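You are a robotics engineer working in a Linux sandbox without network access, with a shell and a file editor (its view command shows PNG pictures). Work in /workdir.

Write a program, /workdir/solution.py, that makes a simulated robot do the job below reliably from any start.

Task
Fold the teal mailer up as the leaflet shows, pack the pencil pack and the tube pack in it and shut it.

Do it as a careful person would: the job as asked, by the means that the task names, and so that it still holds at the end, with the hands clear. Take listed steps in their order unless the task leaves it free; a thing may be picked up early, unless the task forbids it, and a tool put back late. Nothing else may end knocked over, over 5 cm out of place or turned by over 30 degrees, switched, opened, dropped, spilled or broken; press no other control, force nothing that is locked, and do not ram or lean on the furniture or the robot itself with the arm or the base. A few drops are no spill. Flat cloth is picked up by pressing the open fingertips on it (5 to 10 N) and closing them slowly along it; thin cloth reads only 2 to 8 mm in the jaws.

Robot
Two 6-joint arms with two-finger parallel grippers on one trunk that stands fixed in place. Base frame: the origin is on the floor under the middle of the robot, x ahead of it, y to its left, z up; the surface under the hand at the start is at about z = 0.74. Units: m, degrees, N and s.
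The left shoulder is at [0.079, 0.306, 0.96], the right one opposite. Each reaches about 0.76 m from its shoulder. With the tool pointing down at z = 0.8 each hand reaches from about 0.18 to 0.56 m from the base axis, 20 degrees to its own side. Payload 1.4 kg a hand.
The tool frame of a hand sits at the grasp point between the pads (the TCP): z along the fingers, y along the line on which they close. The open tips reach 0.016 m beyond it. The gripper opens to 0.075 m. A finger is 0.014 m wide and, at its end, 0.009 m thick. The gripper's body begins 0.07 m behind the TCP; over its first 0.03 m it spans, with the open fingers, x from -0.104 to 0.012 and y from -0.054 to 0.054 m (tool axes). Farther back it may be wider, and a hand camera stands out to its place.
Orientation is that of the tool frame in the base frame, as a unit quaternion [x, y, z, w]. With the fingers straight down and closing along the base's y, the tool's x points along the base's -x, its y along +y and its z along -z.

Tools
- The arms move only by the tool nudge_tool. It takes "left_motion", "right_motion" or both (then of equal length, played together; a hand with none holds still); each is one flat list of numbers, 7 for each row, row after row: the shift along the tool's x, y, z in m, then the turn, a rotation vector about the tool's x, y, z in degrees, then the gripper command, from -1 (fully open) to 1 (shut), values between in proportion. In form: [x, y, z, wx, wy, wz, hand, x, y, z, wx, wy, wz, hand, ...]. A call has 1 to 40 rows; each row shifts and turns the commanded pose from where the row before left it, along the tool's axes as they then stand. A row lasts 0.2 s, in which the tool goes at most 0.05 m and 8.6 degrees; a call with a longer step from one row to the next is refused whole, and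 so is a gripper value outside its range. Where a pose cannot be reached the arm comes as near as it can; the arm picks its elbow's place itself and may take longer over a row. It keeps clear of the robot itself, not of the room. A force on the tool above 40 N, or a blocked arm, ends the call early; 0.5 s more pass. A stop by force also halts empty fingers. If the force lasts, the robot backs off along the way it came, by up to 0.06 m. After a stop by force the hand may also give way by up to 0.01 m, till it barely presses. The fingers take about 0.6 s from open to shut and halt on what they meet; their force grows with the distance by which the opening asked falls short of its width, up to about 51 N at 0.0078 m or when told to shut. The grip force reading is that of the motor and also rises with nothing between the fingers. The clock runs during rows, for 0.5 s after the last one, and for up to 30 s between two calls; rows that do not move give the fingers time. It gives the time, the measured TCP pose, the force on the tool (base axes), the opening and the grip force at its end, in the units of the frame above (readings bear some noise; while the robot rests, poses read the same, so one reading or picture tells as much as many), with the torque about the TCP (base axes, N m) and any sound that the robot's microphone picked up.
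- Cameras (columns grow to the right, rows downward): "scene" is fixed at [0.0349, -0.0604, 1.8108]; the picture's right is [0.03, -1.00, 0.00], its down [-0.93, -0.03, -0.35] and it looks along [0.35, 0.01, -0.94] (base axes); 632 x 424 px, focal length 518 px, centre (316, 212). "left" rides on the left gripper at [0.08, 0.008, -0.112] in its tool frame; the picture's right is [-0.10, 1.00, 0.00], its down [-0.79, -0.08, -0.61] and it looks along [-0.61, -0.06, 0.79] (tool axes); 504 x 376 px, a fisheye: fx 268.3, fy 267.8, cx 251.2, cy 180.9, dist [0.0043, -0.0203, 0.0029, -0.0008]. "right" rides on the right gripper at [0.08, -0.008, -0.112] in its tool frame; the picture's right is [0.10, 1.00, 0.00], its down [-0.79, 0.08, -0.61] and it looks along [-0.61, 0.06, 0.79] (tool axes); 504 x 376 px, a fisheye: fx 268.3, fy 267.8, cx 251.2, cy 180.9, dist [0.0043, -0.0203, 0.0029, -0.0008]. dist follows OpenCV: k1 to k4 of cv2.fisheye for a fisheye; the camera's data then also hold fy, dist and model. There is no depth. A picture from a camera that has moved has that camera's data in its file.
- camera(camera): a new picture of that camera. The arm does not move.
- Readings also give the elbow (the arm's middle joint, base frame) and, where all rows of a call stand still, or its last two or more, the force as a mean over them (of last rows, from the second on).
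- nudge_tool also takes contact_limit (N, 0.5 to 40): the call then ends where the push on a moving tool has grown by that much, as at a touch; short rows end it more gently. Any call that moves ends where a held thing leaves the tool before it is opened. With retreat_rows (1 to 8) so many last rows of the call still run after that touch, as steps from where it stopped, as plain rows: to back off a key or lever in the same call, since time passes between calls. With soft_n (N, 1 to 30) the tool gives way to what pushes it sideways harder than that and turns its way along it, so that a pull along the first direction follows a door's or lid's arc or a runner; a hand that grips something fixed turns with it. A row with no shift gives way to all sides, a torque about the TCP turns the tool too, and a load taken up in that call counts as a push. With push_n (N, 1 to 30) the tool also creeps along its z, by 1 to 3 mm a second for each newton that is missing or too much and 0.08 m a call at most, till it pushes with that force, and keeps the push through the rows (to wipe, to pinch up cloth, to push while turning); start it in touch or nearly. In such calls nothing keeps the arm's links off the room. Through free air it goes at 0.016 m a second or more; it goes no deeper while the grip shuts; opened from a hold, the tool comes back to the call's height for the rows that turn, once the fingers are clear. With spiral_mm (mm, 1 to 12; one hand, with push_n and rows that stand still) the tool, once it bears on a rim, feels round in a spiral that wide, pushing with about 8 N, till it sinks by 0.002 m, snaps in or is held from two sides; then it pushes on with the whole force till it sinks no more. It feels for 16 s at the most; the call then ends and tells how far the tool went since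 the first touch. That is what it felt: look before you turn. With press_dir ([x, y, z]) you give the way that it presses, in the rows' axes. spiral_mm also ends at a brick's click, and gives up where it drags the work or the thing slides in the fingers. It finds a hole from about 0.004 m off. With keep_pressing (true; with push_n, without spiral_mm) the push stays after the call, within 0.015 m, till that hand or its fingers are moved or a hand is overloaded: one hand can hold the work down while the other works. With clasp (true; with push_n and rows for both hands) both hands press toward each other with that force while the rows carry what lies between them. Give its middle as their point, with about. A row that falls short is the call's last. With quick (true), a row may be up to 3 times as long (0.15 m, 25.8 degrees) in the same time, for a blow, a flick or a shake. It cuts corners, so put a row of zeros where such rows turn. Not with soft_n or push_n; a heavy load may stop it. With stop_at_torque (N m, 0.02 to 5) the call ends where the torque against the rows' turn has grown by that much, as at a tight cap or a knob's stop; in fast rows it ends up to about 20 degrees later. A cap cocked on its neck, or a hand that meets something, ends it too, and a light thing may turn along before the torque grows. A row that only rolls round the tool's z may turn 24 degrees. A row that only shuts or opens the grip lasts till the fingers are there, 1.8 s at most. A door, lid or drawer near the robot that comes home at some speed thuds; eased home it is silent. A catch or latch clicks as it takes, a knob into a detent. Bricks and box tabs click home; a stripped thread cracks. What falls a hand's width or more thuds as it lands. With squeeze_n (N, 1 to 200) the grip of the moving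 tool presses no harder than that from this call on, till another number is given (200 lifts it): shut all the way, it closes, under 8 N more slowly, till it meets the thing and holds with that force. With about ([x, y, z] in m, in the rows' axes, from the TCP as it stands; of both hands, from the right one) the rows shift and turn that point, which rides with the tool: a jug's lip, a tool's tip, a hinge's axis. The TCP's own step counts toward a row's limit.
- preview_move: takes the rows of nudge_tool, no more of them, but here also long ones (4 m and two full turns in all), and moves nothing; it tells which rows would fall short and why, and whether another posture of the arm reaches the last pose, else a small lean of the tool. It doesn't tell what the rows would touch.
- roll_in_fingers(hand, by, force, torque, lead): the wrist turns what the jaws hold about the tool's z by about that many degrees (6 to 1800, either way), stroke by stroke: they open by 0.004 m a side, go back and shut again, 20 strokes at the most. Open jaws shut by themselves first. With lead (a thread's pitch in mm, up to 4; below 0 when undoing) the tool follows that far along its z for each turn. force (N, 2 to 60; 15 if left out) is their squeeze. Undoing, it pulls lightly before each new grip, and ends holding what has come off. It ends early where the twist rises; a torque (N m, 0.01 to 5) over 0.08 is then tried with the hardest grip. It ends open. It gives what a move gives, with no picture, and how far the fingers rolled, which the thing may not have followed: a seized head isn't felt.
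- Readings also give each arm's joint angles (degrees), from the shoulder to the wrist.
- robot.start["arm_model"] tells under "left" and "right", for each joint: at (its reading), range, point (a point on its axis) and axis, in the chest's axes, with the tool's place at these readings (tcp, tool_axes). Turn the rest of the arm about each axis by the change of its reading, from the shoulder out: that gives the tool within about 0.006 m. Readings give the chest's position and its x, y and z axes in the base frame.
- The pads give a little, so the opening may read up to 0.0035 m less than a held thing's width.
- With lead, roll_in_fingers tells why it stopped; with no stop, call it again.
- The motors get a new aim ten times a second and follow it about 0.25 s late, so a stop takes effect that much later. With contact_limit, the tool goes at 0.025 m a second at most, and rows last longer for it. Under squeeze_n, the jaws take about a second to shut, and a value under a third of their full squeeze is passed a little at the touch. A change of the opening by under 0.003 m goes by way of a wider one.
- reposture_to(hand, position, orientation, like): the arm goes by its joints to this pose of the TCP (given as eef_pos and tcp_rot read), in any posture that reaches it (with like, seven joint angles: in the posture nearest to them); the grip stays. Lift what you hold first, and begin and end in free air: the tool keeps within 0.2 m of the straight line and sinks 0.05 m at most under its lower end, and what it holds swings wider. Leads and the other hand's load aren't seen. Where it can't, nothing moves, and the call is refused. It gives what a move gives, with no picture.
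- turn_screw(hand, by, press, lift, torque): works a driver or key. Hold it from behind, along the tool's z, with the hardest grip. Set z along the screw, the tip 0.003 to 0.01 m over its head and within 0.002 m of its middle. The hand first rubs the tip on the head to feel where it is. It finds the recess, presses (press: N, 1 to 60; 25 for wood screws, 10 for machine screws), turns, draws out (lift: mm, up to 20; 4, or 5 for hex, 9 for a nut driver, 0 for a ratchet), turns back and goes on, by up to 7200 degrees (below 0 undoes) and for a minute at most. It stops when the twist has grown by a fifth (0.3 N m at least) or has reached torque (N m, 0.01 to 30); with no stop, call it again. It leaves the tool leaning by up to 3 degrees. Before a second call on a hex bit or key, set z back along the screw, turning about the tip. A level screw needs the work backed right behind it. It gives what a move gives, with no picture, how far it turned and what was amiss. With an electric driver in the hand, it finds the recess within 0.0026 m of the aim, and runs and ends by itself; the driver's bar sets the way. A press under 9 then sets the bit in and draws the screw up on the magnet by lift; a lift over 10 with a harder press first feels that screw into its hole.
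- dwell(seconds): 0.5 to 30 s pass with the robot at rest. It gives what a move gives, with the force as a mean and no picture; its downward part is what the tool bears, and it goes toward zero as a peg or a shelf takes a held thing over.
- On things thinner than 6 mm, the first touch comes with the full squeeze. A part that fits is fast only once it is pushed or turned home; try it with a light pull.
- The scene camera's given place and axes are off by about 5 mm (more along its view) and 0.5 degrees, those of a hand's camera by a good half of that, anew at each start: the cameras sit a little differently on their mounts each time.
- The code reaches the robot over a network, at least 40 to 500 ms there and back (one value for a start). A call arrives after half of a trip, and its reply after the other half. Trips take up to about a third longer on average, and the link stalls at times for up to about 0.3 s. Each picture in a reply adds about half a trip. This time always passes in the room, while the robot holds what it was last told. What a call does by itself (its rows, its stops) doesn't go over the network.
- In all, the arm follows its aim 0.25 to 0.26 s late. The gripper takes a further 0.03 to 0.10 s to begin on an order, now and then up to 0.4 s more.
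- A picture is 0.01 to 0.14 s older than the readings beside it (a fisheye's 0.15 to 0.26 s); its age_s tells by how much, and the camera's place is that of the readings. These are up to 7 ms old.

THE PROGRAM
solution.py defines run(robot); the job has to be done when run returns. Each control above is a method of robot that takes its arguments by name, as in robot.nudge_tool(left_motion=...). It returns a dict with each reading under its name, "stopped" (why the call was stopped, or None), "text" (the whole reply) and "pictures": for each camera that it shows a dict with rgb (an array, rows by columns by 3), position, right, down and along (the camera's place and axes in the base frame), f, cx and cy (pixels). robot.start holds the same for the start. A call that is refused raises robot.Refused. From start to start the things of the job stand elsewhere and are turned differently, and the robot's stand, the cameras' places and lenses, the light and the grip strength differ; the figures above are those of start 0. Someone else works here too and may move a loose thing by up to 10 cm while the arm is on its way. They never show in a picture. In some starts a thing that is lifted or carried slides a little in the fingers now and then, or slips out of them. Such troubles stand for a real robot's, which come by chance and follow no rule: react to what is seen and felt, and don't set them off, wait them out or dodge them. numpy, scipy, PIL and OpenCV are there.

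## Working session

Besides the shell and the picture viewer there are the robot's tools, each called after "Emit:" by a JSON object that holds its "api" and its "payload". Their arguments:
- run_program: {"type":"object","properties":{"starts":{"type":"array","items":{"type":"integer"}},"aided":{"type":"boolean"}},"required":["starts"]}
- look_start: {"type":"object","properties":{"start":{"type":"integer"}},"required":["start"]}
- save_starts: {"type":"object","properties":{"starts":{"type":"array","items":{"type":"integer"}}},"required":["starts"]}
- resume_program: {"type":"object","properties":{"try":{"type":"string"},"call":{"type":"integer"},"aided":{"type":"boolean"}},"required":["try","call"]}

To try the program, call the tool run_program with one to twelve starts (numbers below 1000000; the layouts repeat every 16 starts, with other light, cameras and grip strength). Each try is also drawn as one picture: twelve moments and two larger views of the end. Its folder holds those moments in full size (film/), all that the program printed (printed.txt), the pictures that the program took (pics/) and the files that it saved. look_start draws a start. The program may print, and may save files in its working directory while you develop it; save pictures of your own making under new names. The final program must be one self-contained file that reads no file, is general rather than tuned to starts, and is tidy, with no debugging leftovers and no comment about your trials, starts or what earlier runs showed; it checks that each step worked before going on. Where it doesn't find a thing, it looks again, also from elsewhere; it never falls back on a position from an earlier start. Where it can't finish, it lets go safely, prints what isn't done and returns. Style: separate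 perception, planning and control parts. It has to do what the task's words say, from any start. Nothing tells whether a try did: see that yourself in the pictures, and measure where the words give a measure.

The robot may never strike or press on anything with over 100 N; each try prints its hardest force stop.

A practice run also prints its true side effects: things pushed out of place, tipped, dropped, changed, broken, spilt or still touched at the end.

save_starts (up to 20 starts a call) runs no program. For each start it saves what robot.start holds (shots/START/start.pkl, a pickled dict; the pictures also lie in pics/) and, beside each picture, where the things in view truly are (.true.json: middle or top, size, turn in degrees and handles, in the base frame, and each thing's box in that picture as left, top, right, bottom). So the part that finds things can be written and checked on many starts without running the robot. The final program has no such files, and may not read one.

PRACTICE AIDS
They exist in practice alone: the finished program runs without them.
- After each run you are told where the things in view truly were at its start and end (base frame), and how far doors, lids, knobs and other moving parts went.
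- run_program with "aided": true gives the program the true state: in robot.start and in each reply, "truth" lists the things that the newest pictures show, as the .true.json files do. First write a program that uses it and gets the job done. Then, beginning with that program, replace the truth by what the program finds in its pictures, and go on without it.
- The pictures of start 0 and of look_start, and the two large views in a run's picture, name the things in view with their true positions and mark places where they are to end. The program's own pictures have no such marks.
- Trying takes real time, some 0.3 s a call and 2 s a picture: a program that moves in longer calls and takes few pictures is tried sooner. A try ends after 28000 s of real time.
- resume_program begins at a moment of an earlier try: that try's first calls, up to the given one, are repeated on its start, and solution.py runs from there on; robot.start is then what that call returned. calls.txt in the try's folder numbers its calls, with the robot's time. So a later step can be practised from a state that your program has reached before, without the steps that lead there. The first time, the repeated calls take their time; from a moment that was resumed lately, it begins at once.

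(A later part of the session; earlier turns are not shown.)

Emit:
{"api": "run_program", "payload": {"starts": [6], "aided": true}}

```text
start 6: the program ran to its end; ended at 68 s after 52 calls; force stops 0; side effects: none; picture: runs/034_start6/film.png
truly, at the start (base frame, m): teal mailer middle [0.419, -0.023, 0.742], turned -88.0 degrees; pencil pack middle [0.596, 0.212, 0.748], turned -102.0 degrees; teal mailer inside top [0.423, -0.023, 0.743], turned -88.0 degrees; tube pack middle [0.58, -0.294, 0.748], turned -120.0 degrees; teal mailer left inner wall middle [0.414, 0.158, 0.742], turned to 0.0 degrees (shut 90.0, open 0.0); teal mailer right inner wall middle [0.424, -0.204, 0.742], turned to 0.0 degrees (shut 90.0, open 0.0); teal mailer left wall top middle [0.415, 0.127, 0.742], turned to 0.0 degrees (shut 90.0, open 0.0); teal mailer right wall top middle [0.423, -0.173, 0.742], turned to 0.0 degrees (shut 90.0, open 0.0)
truly, at the end (base frame, m): teal mailer middle [0.414, -0.06, 0.742], turned -95.0 degrees; pencil pack middle [0.596, 0.212, 0.748], turned -102.0 degrees; teal mailer inside top [0.418, -0.061, 0.743], turned -95.0 degrees; tube pack middle [0.58, -0.294, 0.748], turned -120.0 degrees; teal mailer left outer wall middle [0.424, 0.057, 0.742], turned to 0.0 degrees (shut 90.0, open 0.0); teal mailer back wall middle [0.494, -0.067, 0.742], turned to 0.0 degrees (shut 90.0, open 0.0); teal mailer left back ear middle [0.502, 0.04, 0.742], turned to 0.1 degrees (shut 90.0, open 0.0); teal mailer front wall middle [0.334, -0.054, 0.742], turned to 0.3 degrees (shut 90.0, open 0.0); teal mailer left wall top middle [0.427, 0.089, 0.742], turned to -0.0 degrees (shut 90.0, open 0.0); teal mailer left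 front ear middle [0.344, 0.053, 0.742], turned to 0.0 degrees (shut 90.0, open 0.0); teal mailer left inner wall middle [0.429, 0.12, 0.742], turned to -0.0 degrees (shut 90.0, open 0.0); teal mailer lid middle [0.573, -0.074, 0.742], turned to 0.0 degrees (shut 90.0, open 0.0); teal mailer left lid wing middle [0.581, 0.024, 0.742], turned to 0.1 degrees (shut 90.0, open 0.0); teal mailer right outer wall middle [0.404, -0.177, 0.742], turned to 0.0 degrees (shut 90.0, open 0.0); teal mailer right back ear middle [0.483, -0.174, 0.742], turned to 0.4 degrees (shut 90.0, open 0.0); teal mailer right front ear middle [0.326, -0.161, 0.742], turned to 0.3 degrees (shut 90.0, open 0.0)
truly, parts that move: teal mailer left inner wall turns from 90 (shut) to 0 (open) degrees: 0 at the start, 0 to 0 on the way, -0 at the end; teal mailer right inner wall turns from 90 (shut) to 0 (open) degrees: 0 at the start, 0 to 0 on the way, 0 at the end; teal mailer left wall top turns from 90 (shut) to 0 (open) degrees: 0 at the start, 0 to 0 on the way, -0 at the end; teal mailer right wall top turns from 90 (shut) to 0 (open) degrees: 0 at the start, 0 to 0 on the way, 0 at the end; teal mailer back wall turns from 90 (shut) to 0 (open) degrees: -0 at the start, -0 to -0 on the way, 0 at the end; teal mailer left outer wall turns from 90 (shut) to 0 (open) degrees: -0 at the start, -0 to 0.4 on the way, 0 at the end; teal mailer left back ear turns from 90 (shut) to 0 (open) degrees: 0 at the start, 0 to 0.1 on the way, 0.1 at the end; teal mailer front wall turns from 90 (shut) to 0 (open) degrees: 0 at the start, 0 to 0.3 on the way, 0.3 at the end
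[ 5.  -0.3  0.4] defl [-0.2  1.   1.7  3.6  2.1 -0.2]
  cmd [0 30] tip [1 12 -5] on card [-43 13 -2] F [-1.6  3.6 -5.3] model [-8.8  5.1 -5.9] defl [-1.2  2.7  0.6  3.1  4.3 -0.6]
  cmd [0 60] tip [6 33 -6] on card [-48 16 -3] F [-1.8  4.3 -6.2] model [-9.3  7.1 -7.5] defl [-1.7  2.7  0.3  1.7  5.6 -1. ]
  cmd [0 30] tip [5 28 -5] on card [-44 15 -2] F [-0.7 -1.4 -9. ] model [ 3.9 -3.5 -3.6] defl [0.6 1.3 1.5 1.4 3.  0.6]
  cmd [0 0] tip [2 18 -4] on card [-39 13 -1] F [ 0.6 -3.4 -6.7] model [ 3.8 -5.4 -4.2] defl [ 1.5  1.6  1.6  1.7 -0.8  0.4]
  cmd [0 -30] tip [-1 -12 -3] on card [-34 8 -0] F [-0.1 -3.1 -7. ] model [ 2.9 -4.6 -4. ] defl [ 1.4  1.7  1.6  2.2 -1.2  0.2]
  cmd [0 0] tip [0 -7 -5] on card [-38 11 -2] F [-1.3  1.7 -7. ] model [-8.6  3.4 -6.6] defl [-0.7  2.9  0.8  3.1  1.8 -1.2]
   look left 211 0.94 local [1 0 0] [-0.3 -0.  -0. ]
lean 0 4
  cmd [0 0] tip [5 0 -2] on card [-33 16 1] F [ 1.7 -1.1 -7.2] model [-9.9 -0.6 -7. ] defl [ 0.4  2.5  0.4 -0.6  1.1  0.7]
  cmd [30 0] tip [23 1 -1] on card [-41 8 2] F [ 3.6 -0.1 -1.1] model [ 6.3  0.4 -0.2] defl [-0.3  0.3  0.9  1.4  1.1 -0.3]
  cmd [60 0] tip [52 1 -1] on card [-53 -7 2] F [ 2.1 -0.6 -0.6] model [11.4 -0.2  0.4] defl [-0.2 -0.1  1.4  1.2  1.2 -0.4]
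  cmd [30 0] tip [51 -2 -2] on card [-50 -8 1] F [-5.  -1.1 -4.9] model [-17.2   0.1  -8.7] defl [ 0.3  2.3 -0.9 -2.9  1.1  0.6]
  cmd [0 0] tip [21 -2 -2] on card [-42 1 1] F [-4.5  1.  -3.2] model [ 4.4 -1.1 -9.3] defl [ 0.2  1.7  0.5 -4.2  1.2  0.8]
  cmd [-30 0] tip [-8 -2 -2] on card [-35 11 1] F [-6.5 -0.6 -5.2] model [-7.9 -0.2 -8.5] defl [ 0.2  2.1  0.1 -3.9  1.1  0.9]
  cmd [0 0] tip [-6 0 -1] on card [-39 11 2] F [ 4.3  0.8 -2. ] model [20.3 -0.3 -1.4] defl [-0.4  0.1  1.6  0.6  1.1 -0.1]
  cmd [0 30] tip [2 21 -3] on card [-54 16 0] F [-2.8  2.2 -3.6] model [-23.8   5.8  -3.9] defl [-1.   2.2 -0.5  0.7  1.8 -0.5]
  cmd [0 60] tip [5 50 -2] on card [-67 26 1] F [-3.5  1.9 -3.4] model [-15.9   5.6  -5. ] defl [-0.9  2.1 -0.1 -0.4  2.2 -0.1]
  cmd [0 30] tip [2 38 -1] on card [-59 24 2] F [ 1.2 -1.7 -2.1] model [29.9 -7.6 -3.6] defl [ 1.1 -0.1  1.9 -1.3  0.6  0.8]
  cmd [0 0] tip [0 8 -1] on card [-49 18 2] F [ 1.9 -1.4 -2. ] model [30.2 -5.3 -3.5] defl [ 1.  -0.1  2.  -1.1  0.2  0.7]
  cmd [0 -30] tip [0 -20 -1] on card [-37 11 2] F [ 2.3 -1.6 -2.6] model [16.8 -3.2 -3.2] defl [ 1.   0.4  1.3 -0.6 -0.3  0.5]
  cmd [0 0] tip [3 -4 -2] on card [-48 15 1] F [-2.2  1.4 -1.5] model [-24.9   3.7  -4.3] defl [-0.7  2.4 -0.5  0.7  1.2 -0.4]
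```

```bash
cd /workdir; head -20 runs/034_start6/printed.txt | cut -c1-170
```

```text
   look scene 373 0.97 local [0 0 0] [0. 0. 0.]
   look left 214 0.95 local [-0 1 -0] [-0.2  0.   0. ]
lean 0 8
  cmd [0 0] tip [5 -0 -3] on card [-33 16 0] F [-3.5 -0.9 -9.9] model [ -9.6  -0.1 -11.1] defl [ 0.2  3.7  1.  -0.6  1.5  0.5]
  cmd [30 0] tip [13 2 -2] on card [-37 15 1] F [ 3.8  0.5 -7.9] model [ 2.8  0.9 -0.9] defl [-0.4  1.4  1.6  3.8  1.5 -0.4]
  cmd [60 0] tip [43 1 -2] on card [-45 7 1] F [ 5.3 -1.  -2.8] model [ 7.1  1.1 -0.6] defl [-0.5  1.   1.8  3.4  1.5 -0.7]
  cmd [30 0] tip [43 -1 -3] on card [-42 6 0] F [-2.8 -2.  -8.5] model [-15.7   0.3 -11. ] defl [ 0.2  3.4 -0.  -1.3  1.5  0.4]
  cmd [0 0] tip [42 -1 -2] on card [-41 7 1] F [ -6.1  -1.8 -10. ] model [-17.5  -0.3 -16.1] defl [ 0.6  3.6 -0.7 -6.9  1.4  0.7]
  cmd [-30 0] tip [20 -2 -2] on card [-37 11 1] F [-7.2 -0.5 -9.4] model [  2.7  -1.8 -17.4] defl [ 0.5  3.2  0.3 -9.3  1.5  1.4]
  cmd [0 0] tip [20 1 -2] on card [-40 13 1] F [ 1.3  0.4 -8.9] model [15.6 -1.1 -9.9] defl [-0.   1.5  1.4 -4.1  1.4  0.4]
  cmd [0 30] tip [20 8 -3] on card [-43 14 -0] F [-4.6  4.4 -9. ] model [-13.7   6.3 -11.1] defl [-1.6  3.1 -0.  -2.9  4.5  0. ]
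  cmd [0 60] tip [17 32 -3] on card [-47 20 0] F [-2.9  4.  -5.6] model [-22.6   9.5 -10.4] defl [-1.8  3.4 -0.5 -2.3  5.4 -0.1]
  cmd [0 30] tip [15 28 -2] on card [-42 18 1] F [ 0.1 -0.2 -8.5] model [ 5.4 -2.7 -8.2] defl [ 0.6  1.7  0.9 -2.7  2.4  0.9]
  cmd [0 0] tip [11 17 -2] on card [-38 16 1] F [-1.2 -4.1 -9.9] model [12.7 -6.1 -8.6] defl [ 1.6  1.7  1.6 -2.4 -0.4  0.9]
  cmd [0 -30] tip [5 -7 -2] on card [-33 14 1] F [ 1.5 -2.5 -6.9] model [ 6.  -5.4 -7.8] defl [ 1.7  2.   1.4 -1.2 -1.8  0.9]
  cmd [0 0] tip [6 -2 -3] on card [-38 18 0] F [-1.7  0.7 -6.9] model [-4.4  2.7 -9.9] defl [-0.8  3.1  1.1 -0.9  1.  -0.4]
   look left 195 0.97 local [-1 -1 -1] [ 0.1 -0.  -0.3]
lean 22 8
  cmd [0 0] tip [8 -1 -5] on card [-34 13 -2] F [ -2.7   0.5 -11.5] model [ -4.8   0.6 -11.9] defl [-0.1  3.5  1.3  0.8  1.3 -0. ]
  cmd [30 0] tip [23 -1 -3] on card [-37 10 -0] F [ 2.7 -0.8 -2.1] model [5.  1.1 2.4] defl [-0.4  0.6  1.6  4.2  1.2 -1.2]
```

```bash
cd /workdir; ls; ls src dev runs | head -100; wc -l src/* dev/*.py
```

```text
dev
pics
runs
shots
solution.py
src
start0
tmp
dev:
__pycache__
armfit.py
cam.py
flatfit.py
kin.py
kin0.py
lab.py
mont.py
mountfit.py
ops.py
ortho.py
rig.py
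rig2.py
rig3.py
viz.py

runs:
002_start4
003_start3
004_start3
005_start3
006_start3
007_start6
008_start1
008_start6
009_start6
010_start1
010_start6
011_start6
012_start6
013_start6
014_start6
015_start6
016_start6
017_start6
018_start6
019_start6
020_start6
021_start6
022_start6
023_start3
024_start3
025_start3
026_start3
027_start3
028_start3
029_start3
030_start3
031_start3
032_start3
033_start3
034_start6

src:
__pycache__
a_geometry.py
b_perception.py
c_control.py
      0 src/__pycache__
    240 src/a_geometry.py
    343 src/b_perception.py
    160 src/c_control.py
     37 dev/armfit.py
     33 dev/cam.py
     35 dev/flatfit.py
     53 dev/kin.py
     20 dev/kin0.py
     61 dev/lab.py
     13 dev/mont.py
     55 dev/mountfit.py
    103 dev/ops.py
     24 dev/ortho.py
     80 dev/rig.py
     35 dev/rig2.py
    143 dev/rig3.py
     21 dev/viz.py
   1456 totalwc: src/__pycache__: Is a directory
```

```bash
cd /workdir; cat src/a_geometry.py src/c_control.py
```

```text
"""Fold the teal mailer, pack the two packs in it and shut it."""
import cv2
import numpy as np
from scipy.ndimage import map_coordinates
from scipy.optimize import least_squares
from scipy.spatial.transform import Rotation

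# ======================================================================================
# Geometry
# ======================================================================================

HANDS = ("left", "right")
SIDE = {"left": 1.0, "right": -1.0}
OTHER = {"left": "right", "right": "left"}
EX, EY, UP = np.eye(3)
MM = 1e-3
TABLE = 0.74
TIP = 0.016


def sind(a):
    return np.sin(np.radians(a))


def cosd(a):
    return np.cos(np.radians(a))


def wrap(a, period=360.0):
    return (a + period / 2) % period - period / 2


def unit(v):
    v = np.asarray(v, float)
    return v / (np.linalg.norm(v, axis=-1, keepdims=True) + 1e-12)


def exp_rot(v):
    t = float(np.sqrt(v[0] ** 2 + v[1] ** 2 + v[2] ** 2)) + 1e-12
    k = np.array([[0, -v[2], v[1]], [v[2], 0, -v[0]], [-v[1], v[0], 0]]) / t
    return np.eye(3) + np.sin(t) * k + (1 - np.cos(t)) * k @ k


def log_rot(R):
    return Rotation.from_matrix(R).as_rotvec()


def turn(axis, degrees):
    return exp_rot(unit(axis) * np.radians(degrees))


def pose(p=(0, 0, 0), R=np.eye(3)):
    T = np.eye(4)
    T[:3, :3], T[:3, 3] = R, p
    return T


def inverse(T):
    return pose(-T[:3, :3].T @ T[:3, 3], T[:3, :3].T)


def apply(T, points):
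    return np.asarray(points, float) @ T[:3, :3].T + T[:3, 3]


def shifted(T, d):
    return pose(T[:3, 3] + d, T[:3, :3])


def nudged(T, twist):
    """T shifted by twist[:3] and turned about its own origin by twist[3:], in outer axes."""
    return pose(T[:3, 3] + twist[:3], exp_rot(twist[3:]) @ T[:3, :3])


def frame(z, x):
    z = unit(z)
    x = unit(x - z * np.dot(x, z))
    return np.column_stack([x, np.cross(z, x), z])


def table_pose(x, y, yaw):
    return pose([x, y, TABLE], turn(UP, yaw))


def yaw_of(T):
    return float(np.degrees(np.arctan2(T[1, 0], T[0, 0])))


def between(A, B, t):
    R = A[:3, :3] @ exp_rot(t * log_rot(A[:3, :3].T @ B[:3, :3]))
    return pose(A[:3, 3] * (1 - t) + B[:3, 3] * t, R)


def steps(A, B, shift, degrees):
    angle = np.degrees(np.linalg.norm(log_rot(A[:3, :3].T @ B[:3, :3])))
    return max(1, int(np.ceil(max(np.linalg.norm(A[:3, 3] - B[:3, 3]) / shift, angle / degrees) - 1e-9)))


class Kinematics:
    """One arm's joint chain, all joints at zero, and its closed-form inverse."""

    LOW = np.radians([-148, -88, 2, -88, 2, -118])
    HIGH = np.radians([173, 118, 175, 88, 178, 118])

    def __init__(self, hand):
        s = self.side = SIDE[hand]
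        y = 0.3 * s
        self.shoulder = np.array([0.06, y, 0.96])
        self.points = np.array([[0.06, y, 0.92], [0.08, y, 0.96], [0.08, y, 1.224],
                                [0.02, y, 1.469], [0.02, y, 1.543], [0.02, y, 1.543]])
        self.axes = np.array([[0, 0, -s], [0, 1, 0], [0, 1, 0], [0, 1, 0], [-s, 0, 0], [0, 1, 0]], float)
        self.tool = pose([0.064, y - s * 0.1663, 1.543], [[1, 0, 0], [0, 0, -s], [0, s, 0]])

    def chain(self, q):
        """The tool pose, and a point on each joint's axis with that axis."""
        T, points, axes = np.eye(4), [], []
        for p, a, angle in zip(self.points, self.axes, q):
            points.append(apply(T, p))
            axes.append(T[:3, :3] @ a)
            R = exp_rot(a * angle)
            T = T @ pose(p - R @ p, R)
        return T @ self.tool, np.array(points), np.array(axes)

    def forward(self, q):
        return self.chain(q)[0]

    def jacobian(self, q):
        T, points, axes = self.chain(q)
        return np.vstack([np.cross(axes, T[:3, 3] - points).T, axes.T])

    def solve(self, T):
        """Joint angles for a tool pose, or None beyond the arm's length."""
        s, R = self.side, T[:3, :3]
        wrist = T[:3, 3] - 0.1663 * R[:, 2] - 0.044 * R[:, 0] - self.shoulder
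        azimuth = np.arctan2(wrist[1], wrist[0])
        z = exp_rot([0, 0, -azimuth]) @ R[:, 2]
        pitch = np.arctan2(z[0], z[2]) % (2 * np.pi)
        r = np.hypot(wrist[0], wrist[1]) - 0.02 - 0.074 * np.sin(pitch)
        h = wrist[2] - 0.074 * np.cos(pitch)
        upper, fore, crank = 0.264, np.hypot(0.06, 0.245), np.arctan2(0.06, 0.245)
        c = (r * r + h * h - upper ** 2 - fore ** 2) / (2 * upper * fore)
        if abs(c) > 1:
            return None
        elbow = np.arccos(c)
        lift = np.arctan2(r, h) - np.arctan2(fore * np.sin(elbow), upper + fore * np.cos(elbow))
        q = np.array([-s * azimuth, lift, elbow + crank, pitch - lift - elbow - crank,
                      np.arccos(np.clip(-s * z[1], -1, 1)), 0.0])
        unrolled, _, axes = self.chain(q)
        x = unrolled[:3, 0]
        q[5] = np.arctan2(np.cross(x, R[:, 0]) @ axes[5], x @ R[:, 0])
        return q

    def margin(self, T):
        """Degrees left to the nearest joint limit or to a stretched elbow."""
        q = self.solve(T)
        if q is None:
            return -90.0
        return float(np.degrees(min(np.minimum(q - self.LOW, self.HIGH - q).min(), q[2] - 0.4)))


KINEMATICS = {hand: Kinematics(hand) for hand in HANDS}


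# ======================================================================================
# The mailer: u runs along its length, v toward the lid, w up
# ======================================================================================

CARD = 3 * MM
HALF_LENGTH, HALF_WIDTH, WALL = 88 * MM, 51.5 * MM, 58 * MM


class Panel:
    """A convex piece of the blank. Its outline (mm) begins and ends on its crease."""

    def __init__(self, name, parent, outward, outline, creases=()):
        self.name, self.parent = name, parent
        self.outline = np.column_stack([np.array(outline) * MM, np.zeros(len(outline))])
        self.hinge = (self.outline[0] + self.outline[-1]) / 2
        self.axis = np.cross([*outward, 0.0], UP)
        self.middle = self.outline.mean(0)
        self.along = unit(np.roll(self.outline, -1, 0) - self.outline)
        self.normals = np.cross(self.along, UP)
        self.normals *= np.sign(((self.outline - self.middle) * self.normals).sum(1))[:, None]
        self.creases = {len(outline) - 1, *creases}

    def contains(self, points, margin=0.0):
        return (points @ self.normals.T - (self.outline * self.normals).sum(1) < margin).all(-1)


def _panels():
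    def symmetric(half):
        return half + [(-u, v) for u, v in reversed(half)]

    corner = [(49 + 22 * cosd(a), 238 + 22 * sind(a)) for a in (0, 30, 60, 90)]
    panels = [
        Panel("floor", None, (1, 0), symmetric([(88, -51.5), (88, 51.5)]), (0, 1, 2)),
        Panel("front", "floor", (0, -1), symmetric([(85, -51.5), (85, -109.5)]), (0, 2)),
        Panel("back", "floor", (0, 1), symmetric([(85, 51.5), (85, 109.5)]), (0, 1, 2)),
        Panel("lid", "back", (0, 1), symmetric([(77, 109.5), (77, 209)]), (0, 1, 2)),
        Panel("tuck", "lid", (0, 1), symmetric([(71, 209)] + corner)),
    ]
    ear = [(85, 55), (130, 55), (130, 92), (108, 107), (85, 107)]
    wing = [(77, 114), (85, 116), (95, 121), (105, 129), (115, 140), (125, 154), (125, 186), (77, 203)]
    for s, tag in ((1, "+"), (-1, "-")):
        def add(name, parent, outline, creases=()):
            panels.append(Panel(name + tag, parent, (s, 0), [(s * u, v) for u, v in outline], creases))

        add("front ear", "front", [(u, -v) for u, v in ear])
        add("back ear", "back", ear)
        add("wing", "lid", wing)
        add("outer", "floor", [(88, -53), (146.3, -53), (146.3, 53), (88, 53)], (1,))
        add("top", "outer" + tag, [(146.3, -49.5), (153, -49.5), (153, 49.5), (146.3, 49.5)], (1,))
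        add("inner", "top" + tag, [(153, -49.5), (209.5, -47), (209.5, 47), (153, 49.5)])
    return panels


PANELS = _panels()
INDEX = {panel.name: k for k, panel in enumerate(PANELS)}
PARENT = [INDEX.get(panel.parent, -1) for panel in PANELS]


def panel_poses(M, angles):
    """For each panel, the motion from the flat blank's mid-plane to its place; angles in radians."""
    poses = [M @ pose([0, 0, CARD / 2])]
    for panel, parent, angle in zip(PANELS[1:], PARENT[1:], angles):
        R = exp_rot(panel.axis * angle)
        poses.append(poses[parent] @ pose(panel.hinge - R @ panel.hinge, R))
    return np.array(poses)


def carried_by():
    """Which panels (rows) each crease (columns) carries."""
    table = np.zeros((len(PANELS), len(PANELS)), bool)
    for k in range(1, len(PANELS)):
        table[k] = table[PARENT[k]]
        table[k, k] = True
    return table[:, 1:]


CARRIED = carried_by()
from b_perception import *
# ======================================================================================
# Control
# ======================================================================================

OPEN = 0.075
FINGER = 8 * MM
STIFFNESS = np.array([80, 80, 80, 25, 15, 10.0])
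STICTION = np.radians([0.3, 1.0, 0.6, 0.55, 0.5, 0.4])


class Setback(Exception):
    """A step did not go as planned."""


class Way:
    """A true tool pose, the jaws' opening, and the force and torque to exert at a point of the tool."""

    def __init__(self, T, opening=None, force=(0, 0, 0), point=(0, 0, TIP), torque=(0, 0, 0)):
        self.T, self.opening = T, opening
        self.force, self.point, self.torque = (np.array(v, float) for v in (force, point, torque))

    def toward(self, other, t):
        def mix(a, b):
            return a * (1 - t) + b * t

        point = mix(self.point, other.point)
        R = between(self.T, other.T, t)[:3, :3]
        p = mix(apply(self.T, point), apply(other.T, point)) - R @ point
        return Way(pose(p, R), mix(self.opening, other.opening), mix(self.force, other.force), point,
                   mix(self.torque, other.torque))


def reach(M, p, R, point=(0, 0, TIP), opening=None, force=(0, 0, 0), torque=(0, 0, 0)):
    """The way that puts a point of the tool at p with orientation R, all given in the frame M."""
    return Way(M @ pose(np.asarray(p, float) - R @ point, R), opening, M[:3, :3] @ force, point, M[:3, :3] @ torque)


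class Arm:
    """What one arm was told and what it read, and how both differ from where the tool truly is."""

    def __init__(self, hand, belief, reply):
        self.hand, self.belief, self.kinematics = hand, belief, KINEMATICS[hand]
        self.local, self.drift = np.zeros(6), np.zeros(6)
        self.take(reply)
        self.restart(self.width)

    def take(self, reply):
        self.read = pose(reply[self.hand + "_eef_pos"], Rotation.from_quat(reply[self.hand + "_tcp_rot"]).as_matrix())
        q = self.kinematics.solve(self.read)
        self.q = np.radians(np.delete(reply[self.hand + "_joint angles"], 2)) if q is None else q
        self.width = reply[self.hand + "_gripper_width"]
        self.force = np.array(reply[self.hand + "_force"])

    def restart(self, opening):
        self.told, self.way = self.read, Way(self.pose, opening)

    @property
    def offsets(self):
        return self.belief.x[Belief.JOINTS[self.hand]]

    @property
    def pose(self):
        return nudged(self.kinematics.forward(self.q + self.offsets), self.local)

    def joints_for(self, T):
        q = self.kinematics.solve(nudged(T, -self.local))
        if q is None or (q - self.offsets < Kinematics.LOW).any() or (q - self.offsets > Kinematics.HIGH).any():
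            raise Setback(f"the {self.hand} hand cannot reach {np.round(T[:3, 3], 3)}")
        return q - self.offsets

    def rows(self, ways, shift, degrees, hold):
        """Commanded poses and grips along the ways, led on for the joints' friction and give."""
        path, last = [], self.way
        for way in ways:
            way.opening = last.opening if way.opening is None else way.opening
            count = max(steps(last.T, way.T, shift, degrees), int(np.linalg.norm(way.force - last.force) / 5) + 1)
            path += [last.toward(way, (i + 1) / count) for i in range(count)]
            last = way
        joints = [self.joints_for(way.T) for way in [self.way] + path]
        rows, told = [], self.told
        for way, before, q in zip(path, joints, joints[1:]):
            self.drift = np.clip(self.drift + (q - before) / np.radians(0.1), -1, 1)
            wrench = np.concatenate([way.force, np.cross(way.T[:3, :3] @ way.point, way.force) + way.torque])
            aim = self.kinematics.forward(q + STICTION * self.drift + self.kinematics.jacobian(q).T @ wrench / STIFFNESS)
            count = steps(told, aim, 0.049, 8.5)
            grip = float(np.clip(1 - 2 * way.opening / OPEN, -1, 1))
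            rows += [(between(told, aim, (i + 1) / count), grip) for i in range(count)]
            told = aim
        self.way = last
        return rows + rows[-1:] * hold

    def swing(self, goal):
        """Ways to a goal that turn each joint evenly, for moves through free air."""
        a, b = self.kinematics.solve(self.way.T), self.kinematics.solve(goal.T)
        if b is None:
            raise Setback(f"the {self.hand} hand cannot reach {np.round(goal.T[:3, 3], 3)}")
        ways, count = [], steps(self.way.T, goal.T, 0.045, 8) + int(np.degrees(abs(b[5] - a[5])) > 180) * 20
        for t in np.arange(1, count) / count:
            T = self.kinematics.forward(a + (b - a) * t)
            T[2, 3] = max(T[2, 3], self.way.T[2, 3] * (1 - t) + goal.T[2, 3] * t)
            ways.append(Way(T, goal.opening))
        return ways + [goal]


class Rig:
    """The robot's two arms and three cameras."""

    def __init__(self, robot):
        self.robot, self.belief = robot, Belief()
        self.random = np.random.default_rng(0)
        self.arms = {hand: Arm(hand, self.belief, robot.start) for hand in HANDS}
        self.mounts = {hand: find_mount(Picture(robot.start["pictures"][hand]), hand) for hand in HANDS}

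    def move(self, ways, shift=0.04, degrees=8, hold=0, **options):
        """Move one hand or both along their ways."""
        rows = {hand: self.arms[hand].rows(way if isinstance(way, list) else [way], shift, degrees, hold)
                for hand, way in ways.items()}
        length = max(map(len, rows.values()))
        for first in range(0, length, 40):
            motions = {}
            for hand, path in rows.items():
                arm, numbers = self.arms[hand], []
                for T, grip in (path + path[-1:] * (length - len(path)))[first:first + 40]:
                    step = inverse(arm.told) @ T
                    numbers += [*step[:3, 3], *np.degrees(log_rot(step[:3, :3])), grip]
                    arm.told = T
                motions[hand + "_motion"] = [round(float(n), 6) for n in numbers]
            self._take(self.robot.nudge_tool(**motions, **options))

    def _take(self, reply):
        trouble = reply["stopped"]
        for hand, arm in self.arms.items():
            arm.take(reply)
            short = [reply[key] for key in reply if key.startswith(hand) and "out of reach" in key]
            if reply["stopped"] or short:
                arm.restart(arm.way.opening)
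                trouble = trouble or f"the {hand} hand fell short: {short[0]}"
        if trouble:
            raise Setback(trouble)

    def sight(self, camera):
        picture = Picture(self.robot.camera(camera=camera)["pictures"][camera])
        arms = {hand: (arm.q, arm.width) for hand, arm in self.arms.items()}
        return Sighting(self.belief, picture, arms, *((camera, self.mounts[camera]) if camera in HANDS else ()))

    def accept(self, sighting, x, P):
        """Take over a fit; the arms' ways keep meaning the poses that the arms are in."""
        before = {hand: arm.pose for hand, arm in self.arms.items()}
        self.belief.x, self.belief.P = x, P
        if sighting.hand:
            self.arms[sighting.hand].local = x[Belief.LOCAL].copy()
        for hand, arm in self.arms.items():
            arm.way.T = arm.pose @ inverse(before[hand]) @ arm.way.T

    def look(self, camera):
        sighting = self.sight(camera)
        x, P, outline, match = sighting.fit(self.random)
        self.accept(sighting, x, P)
        return sighting, outline, match
```

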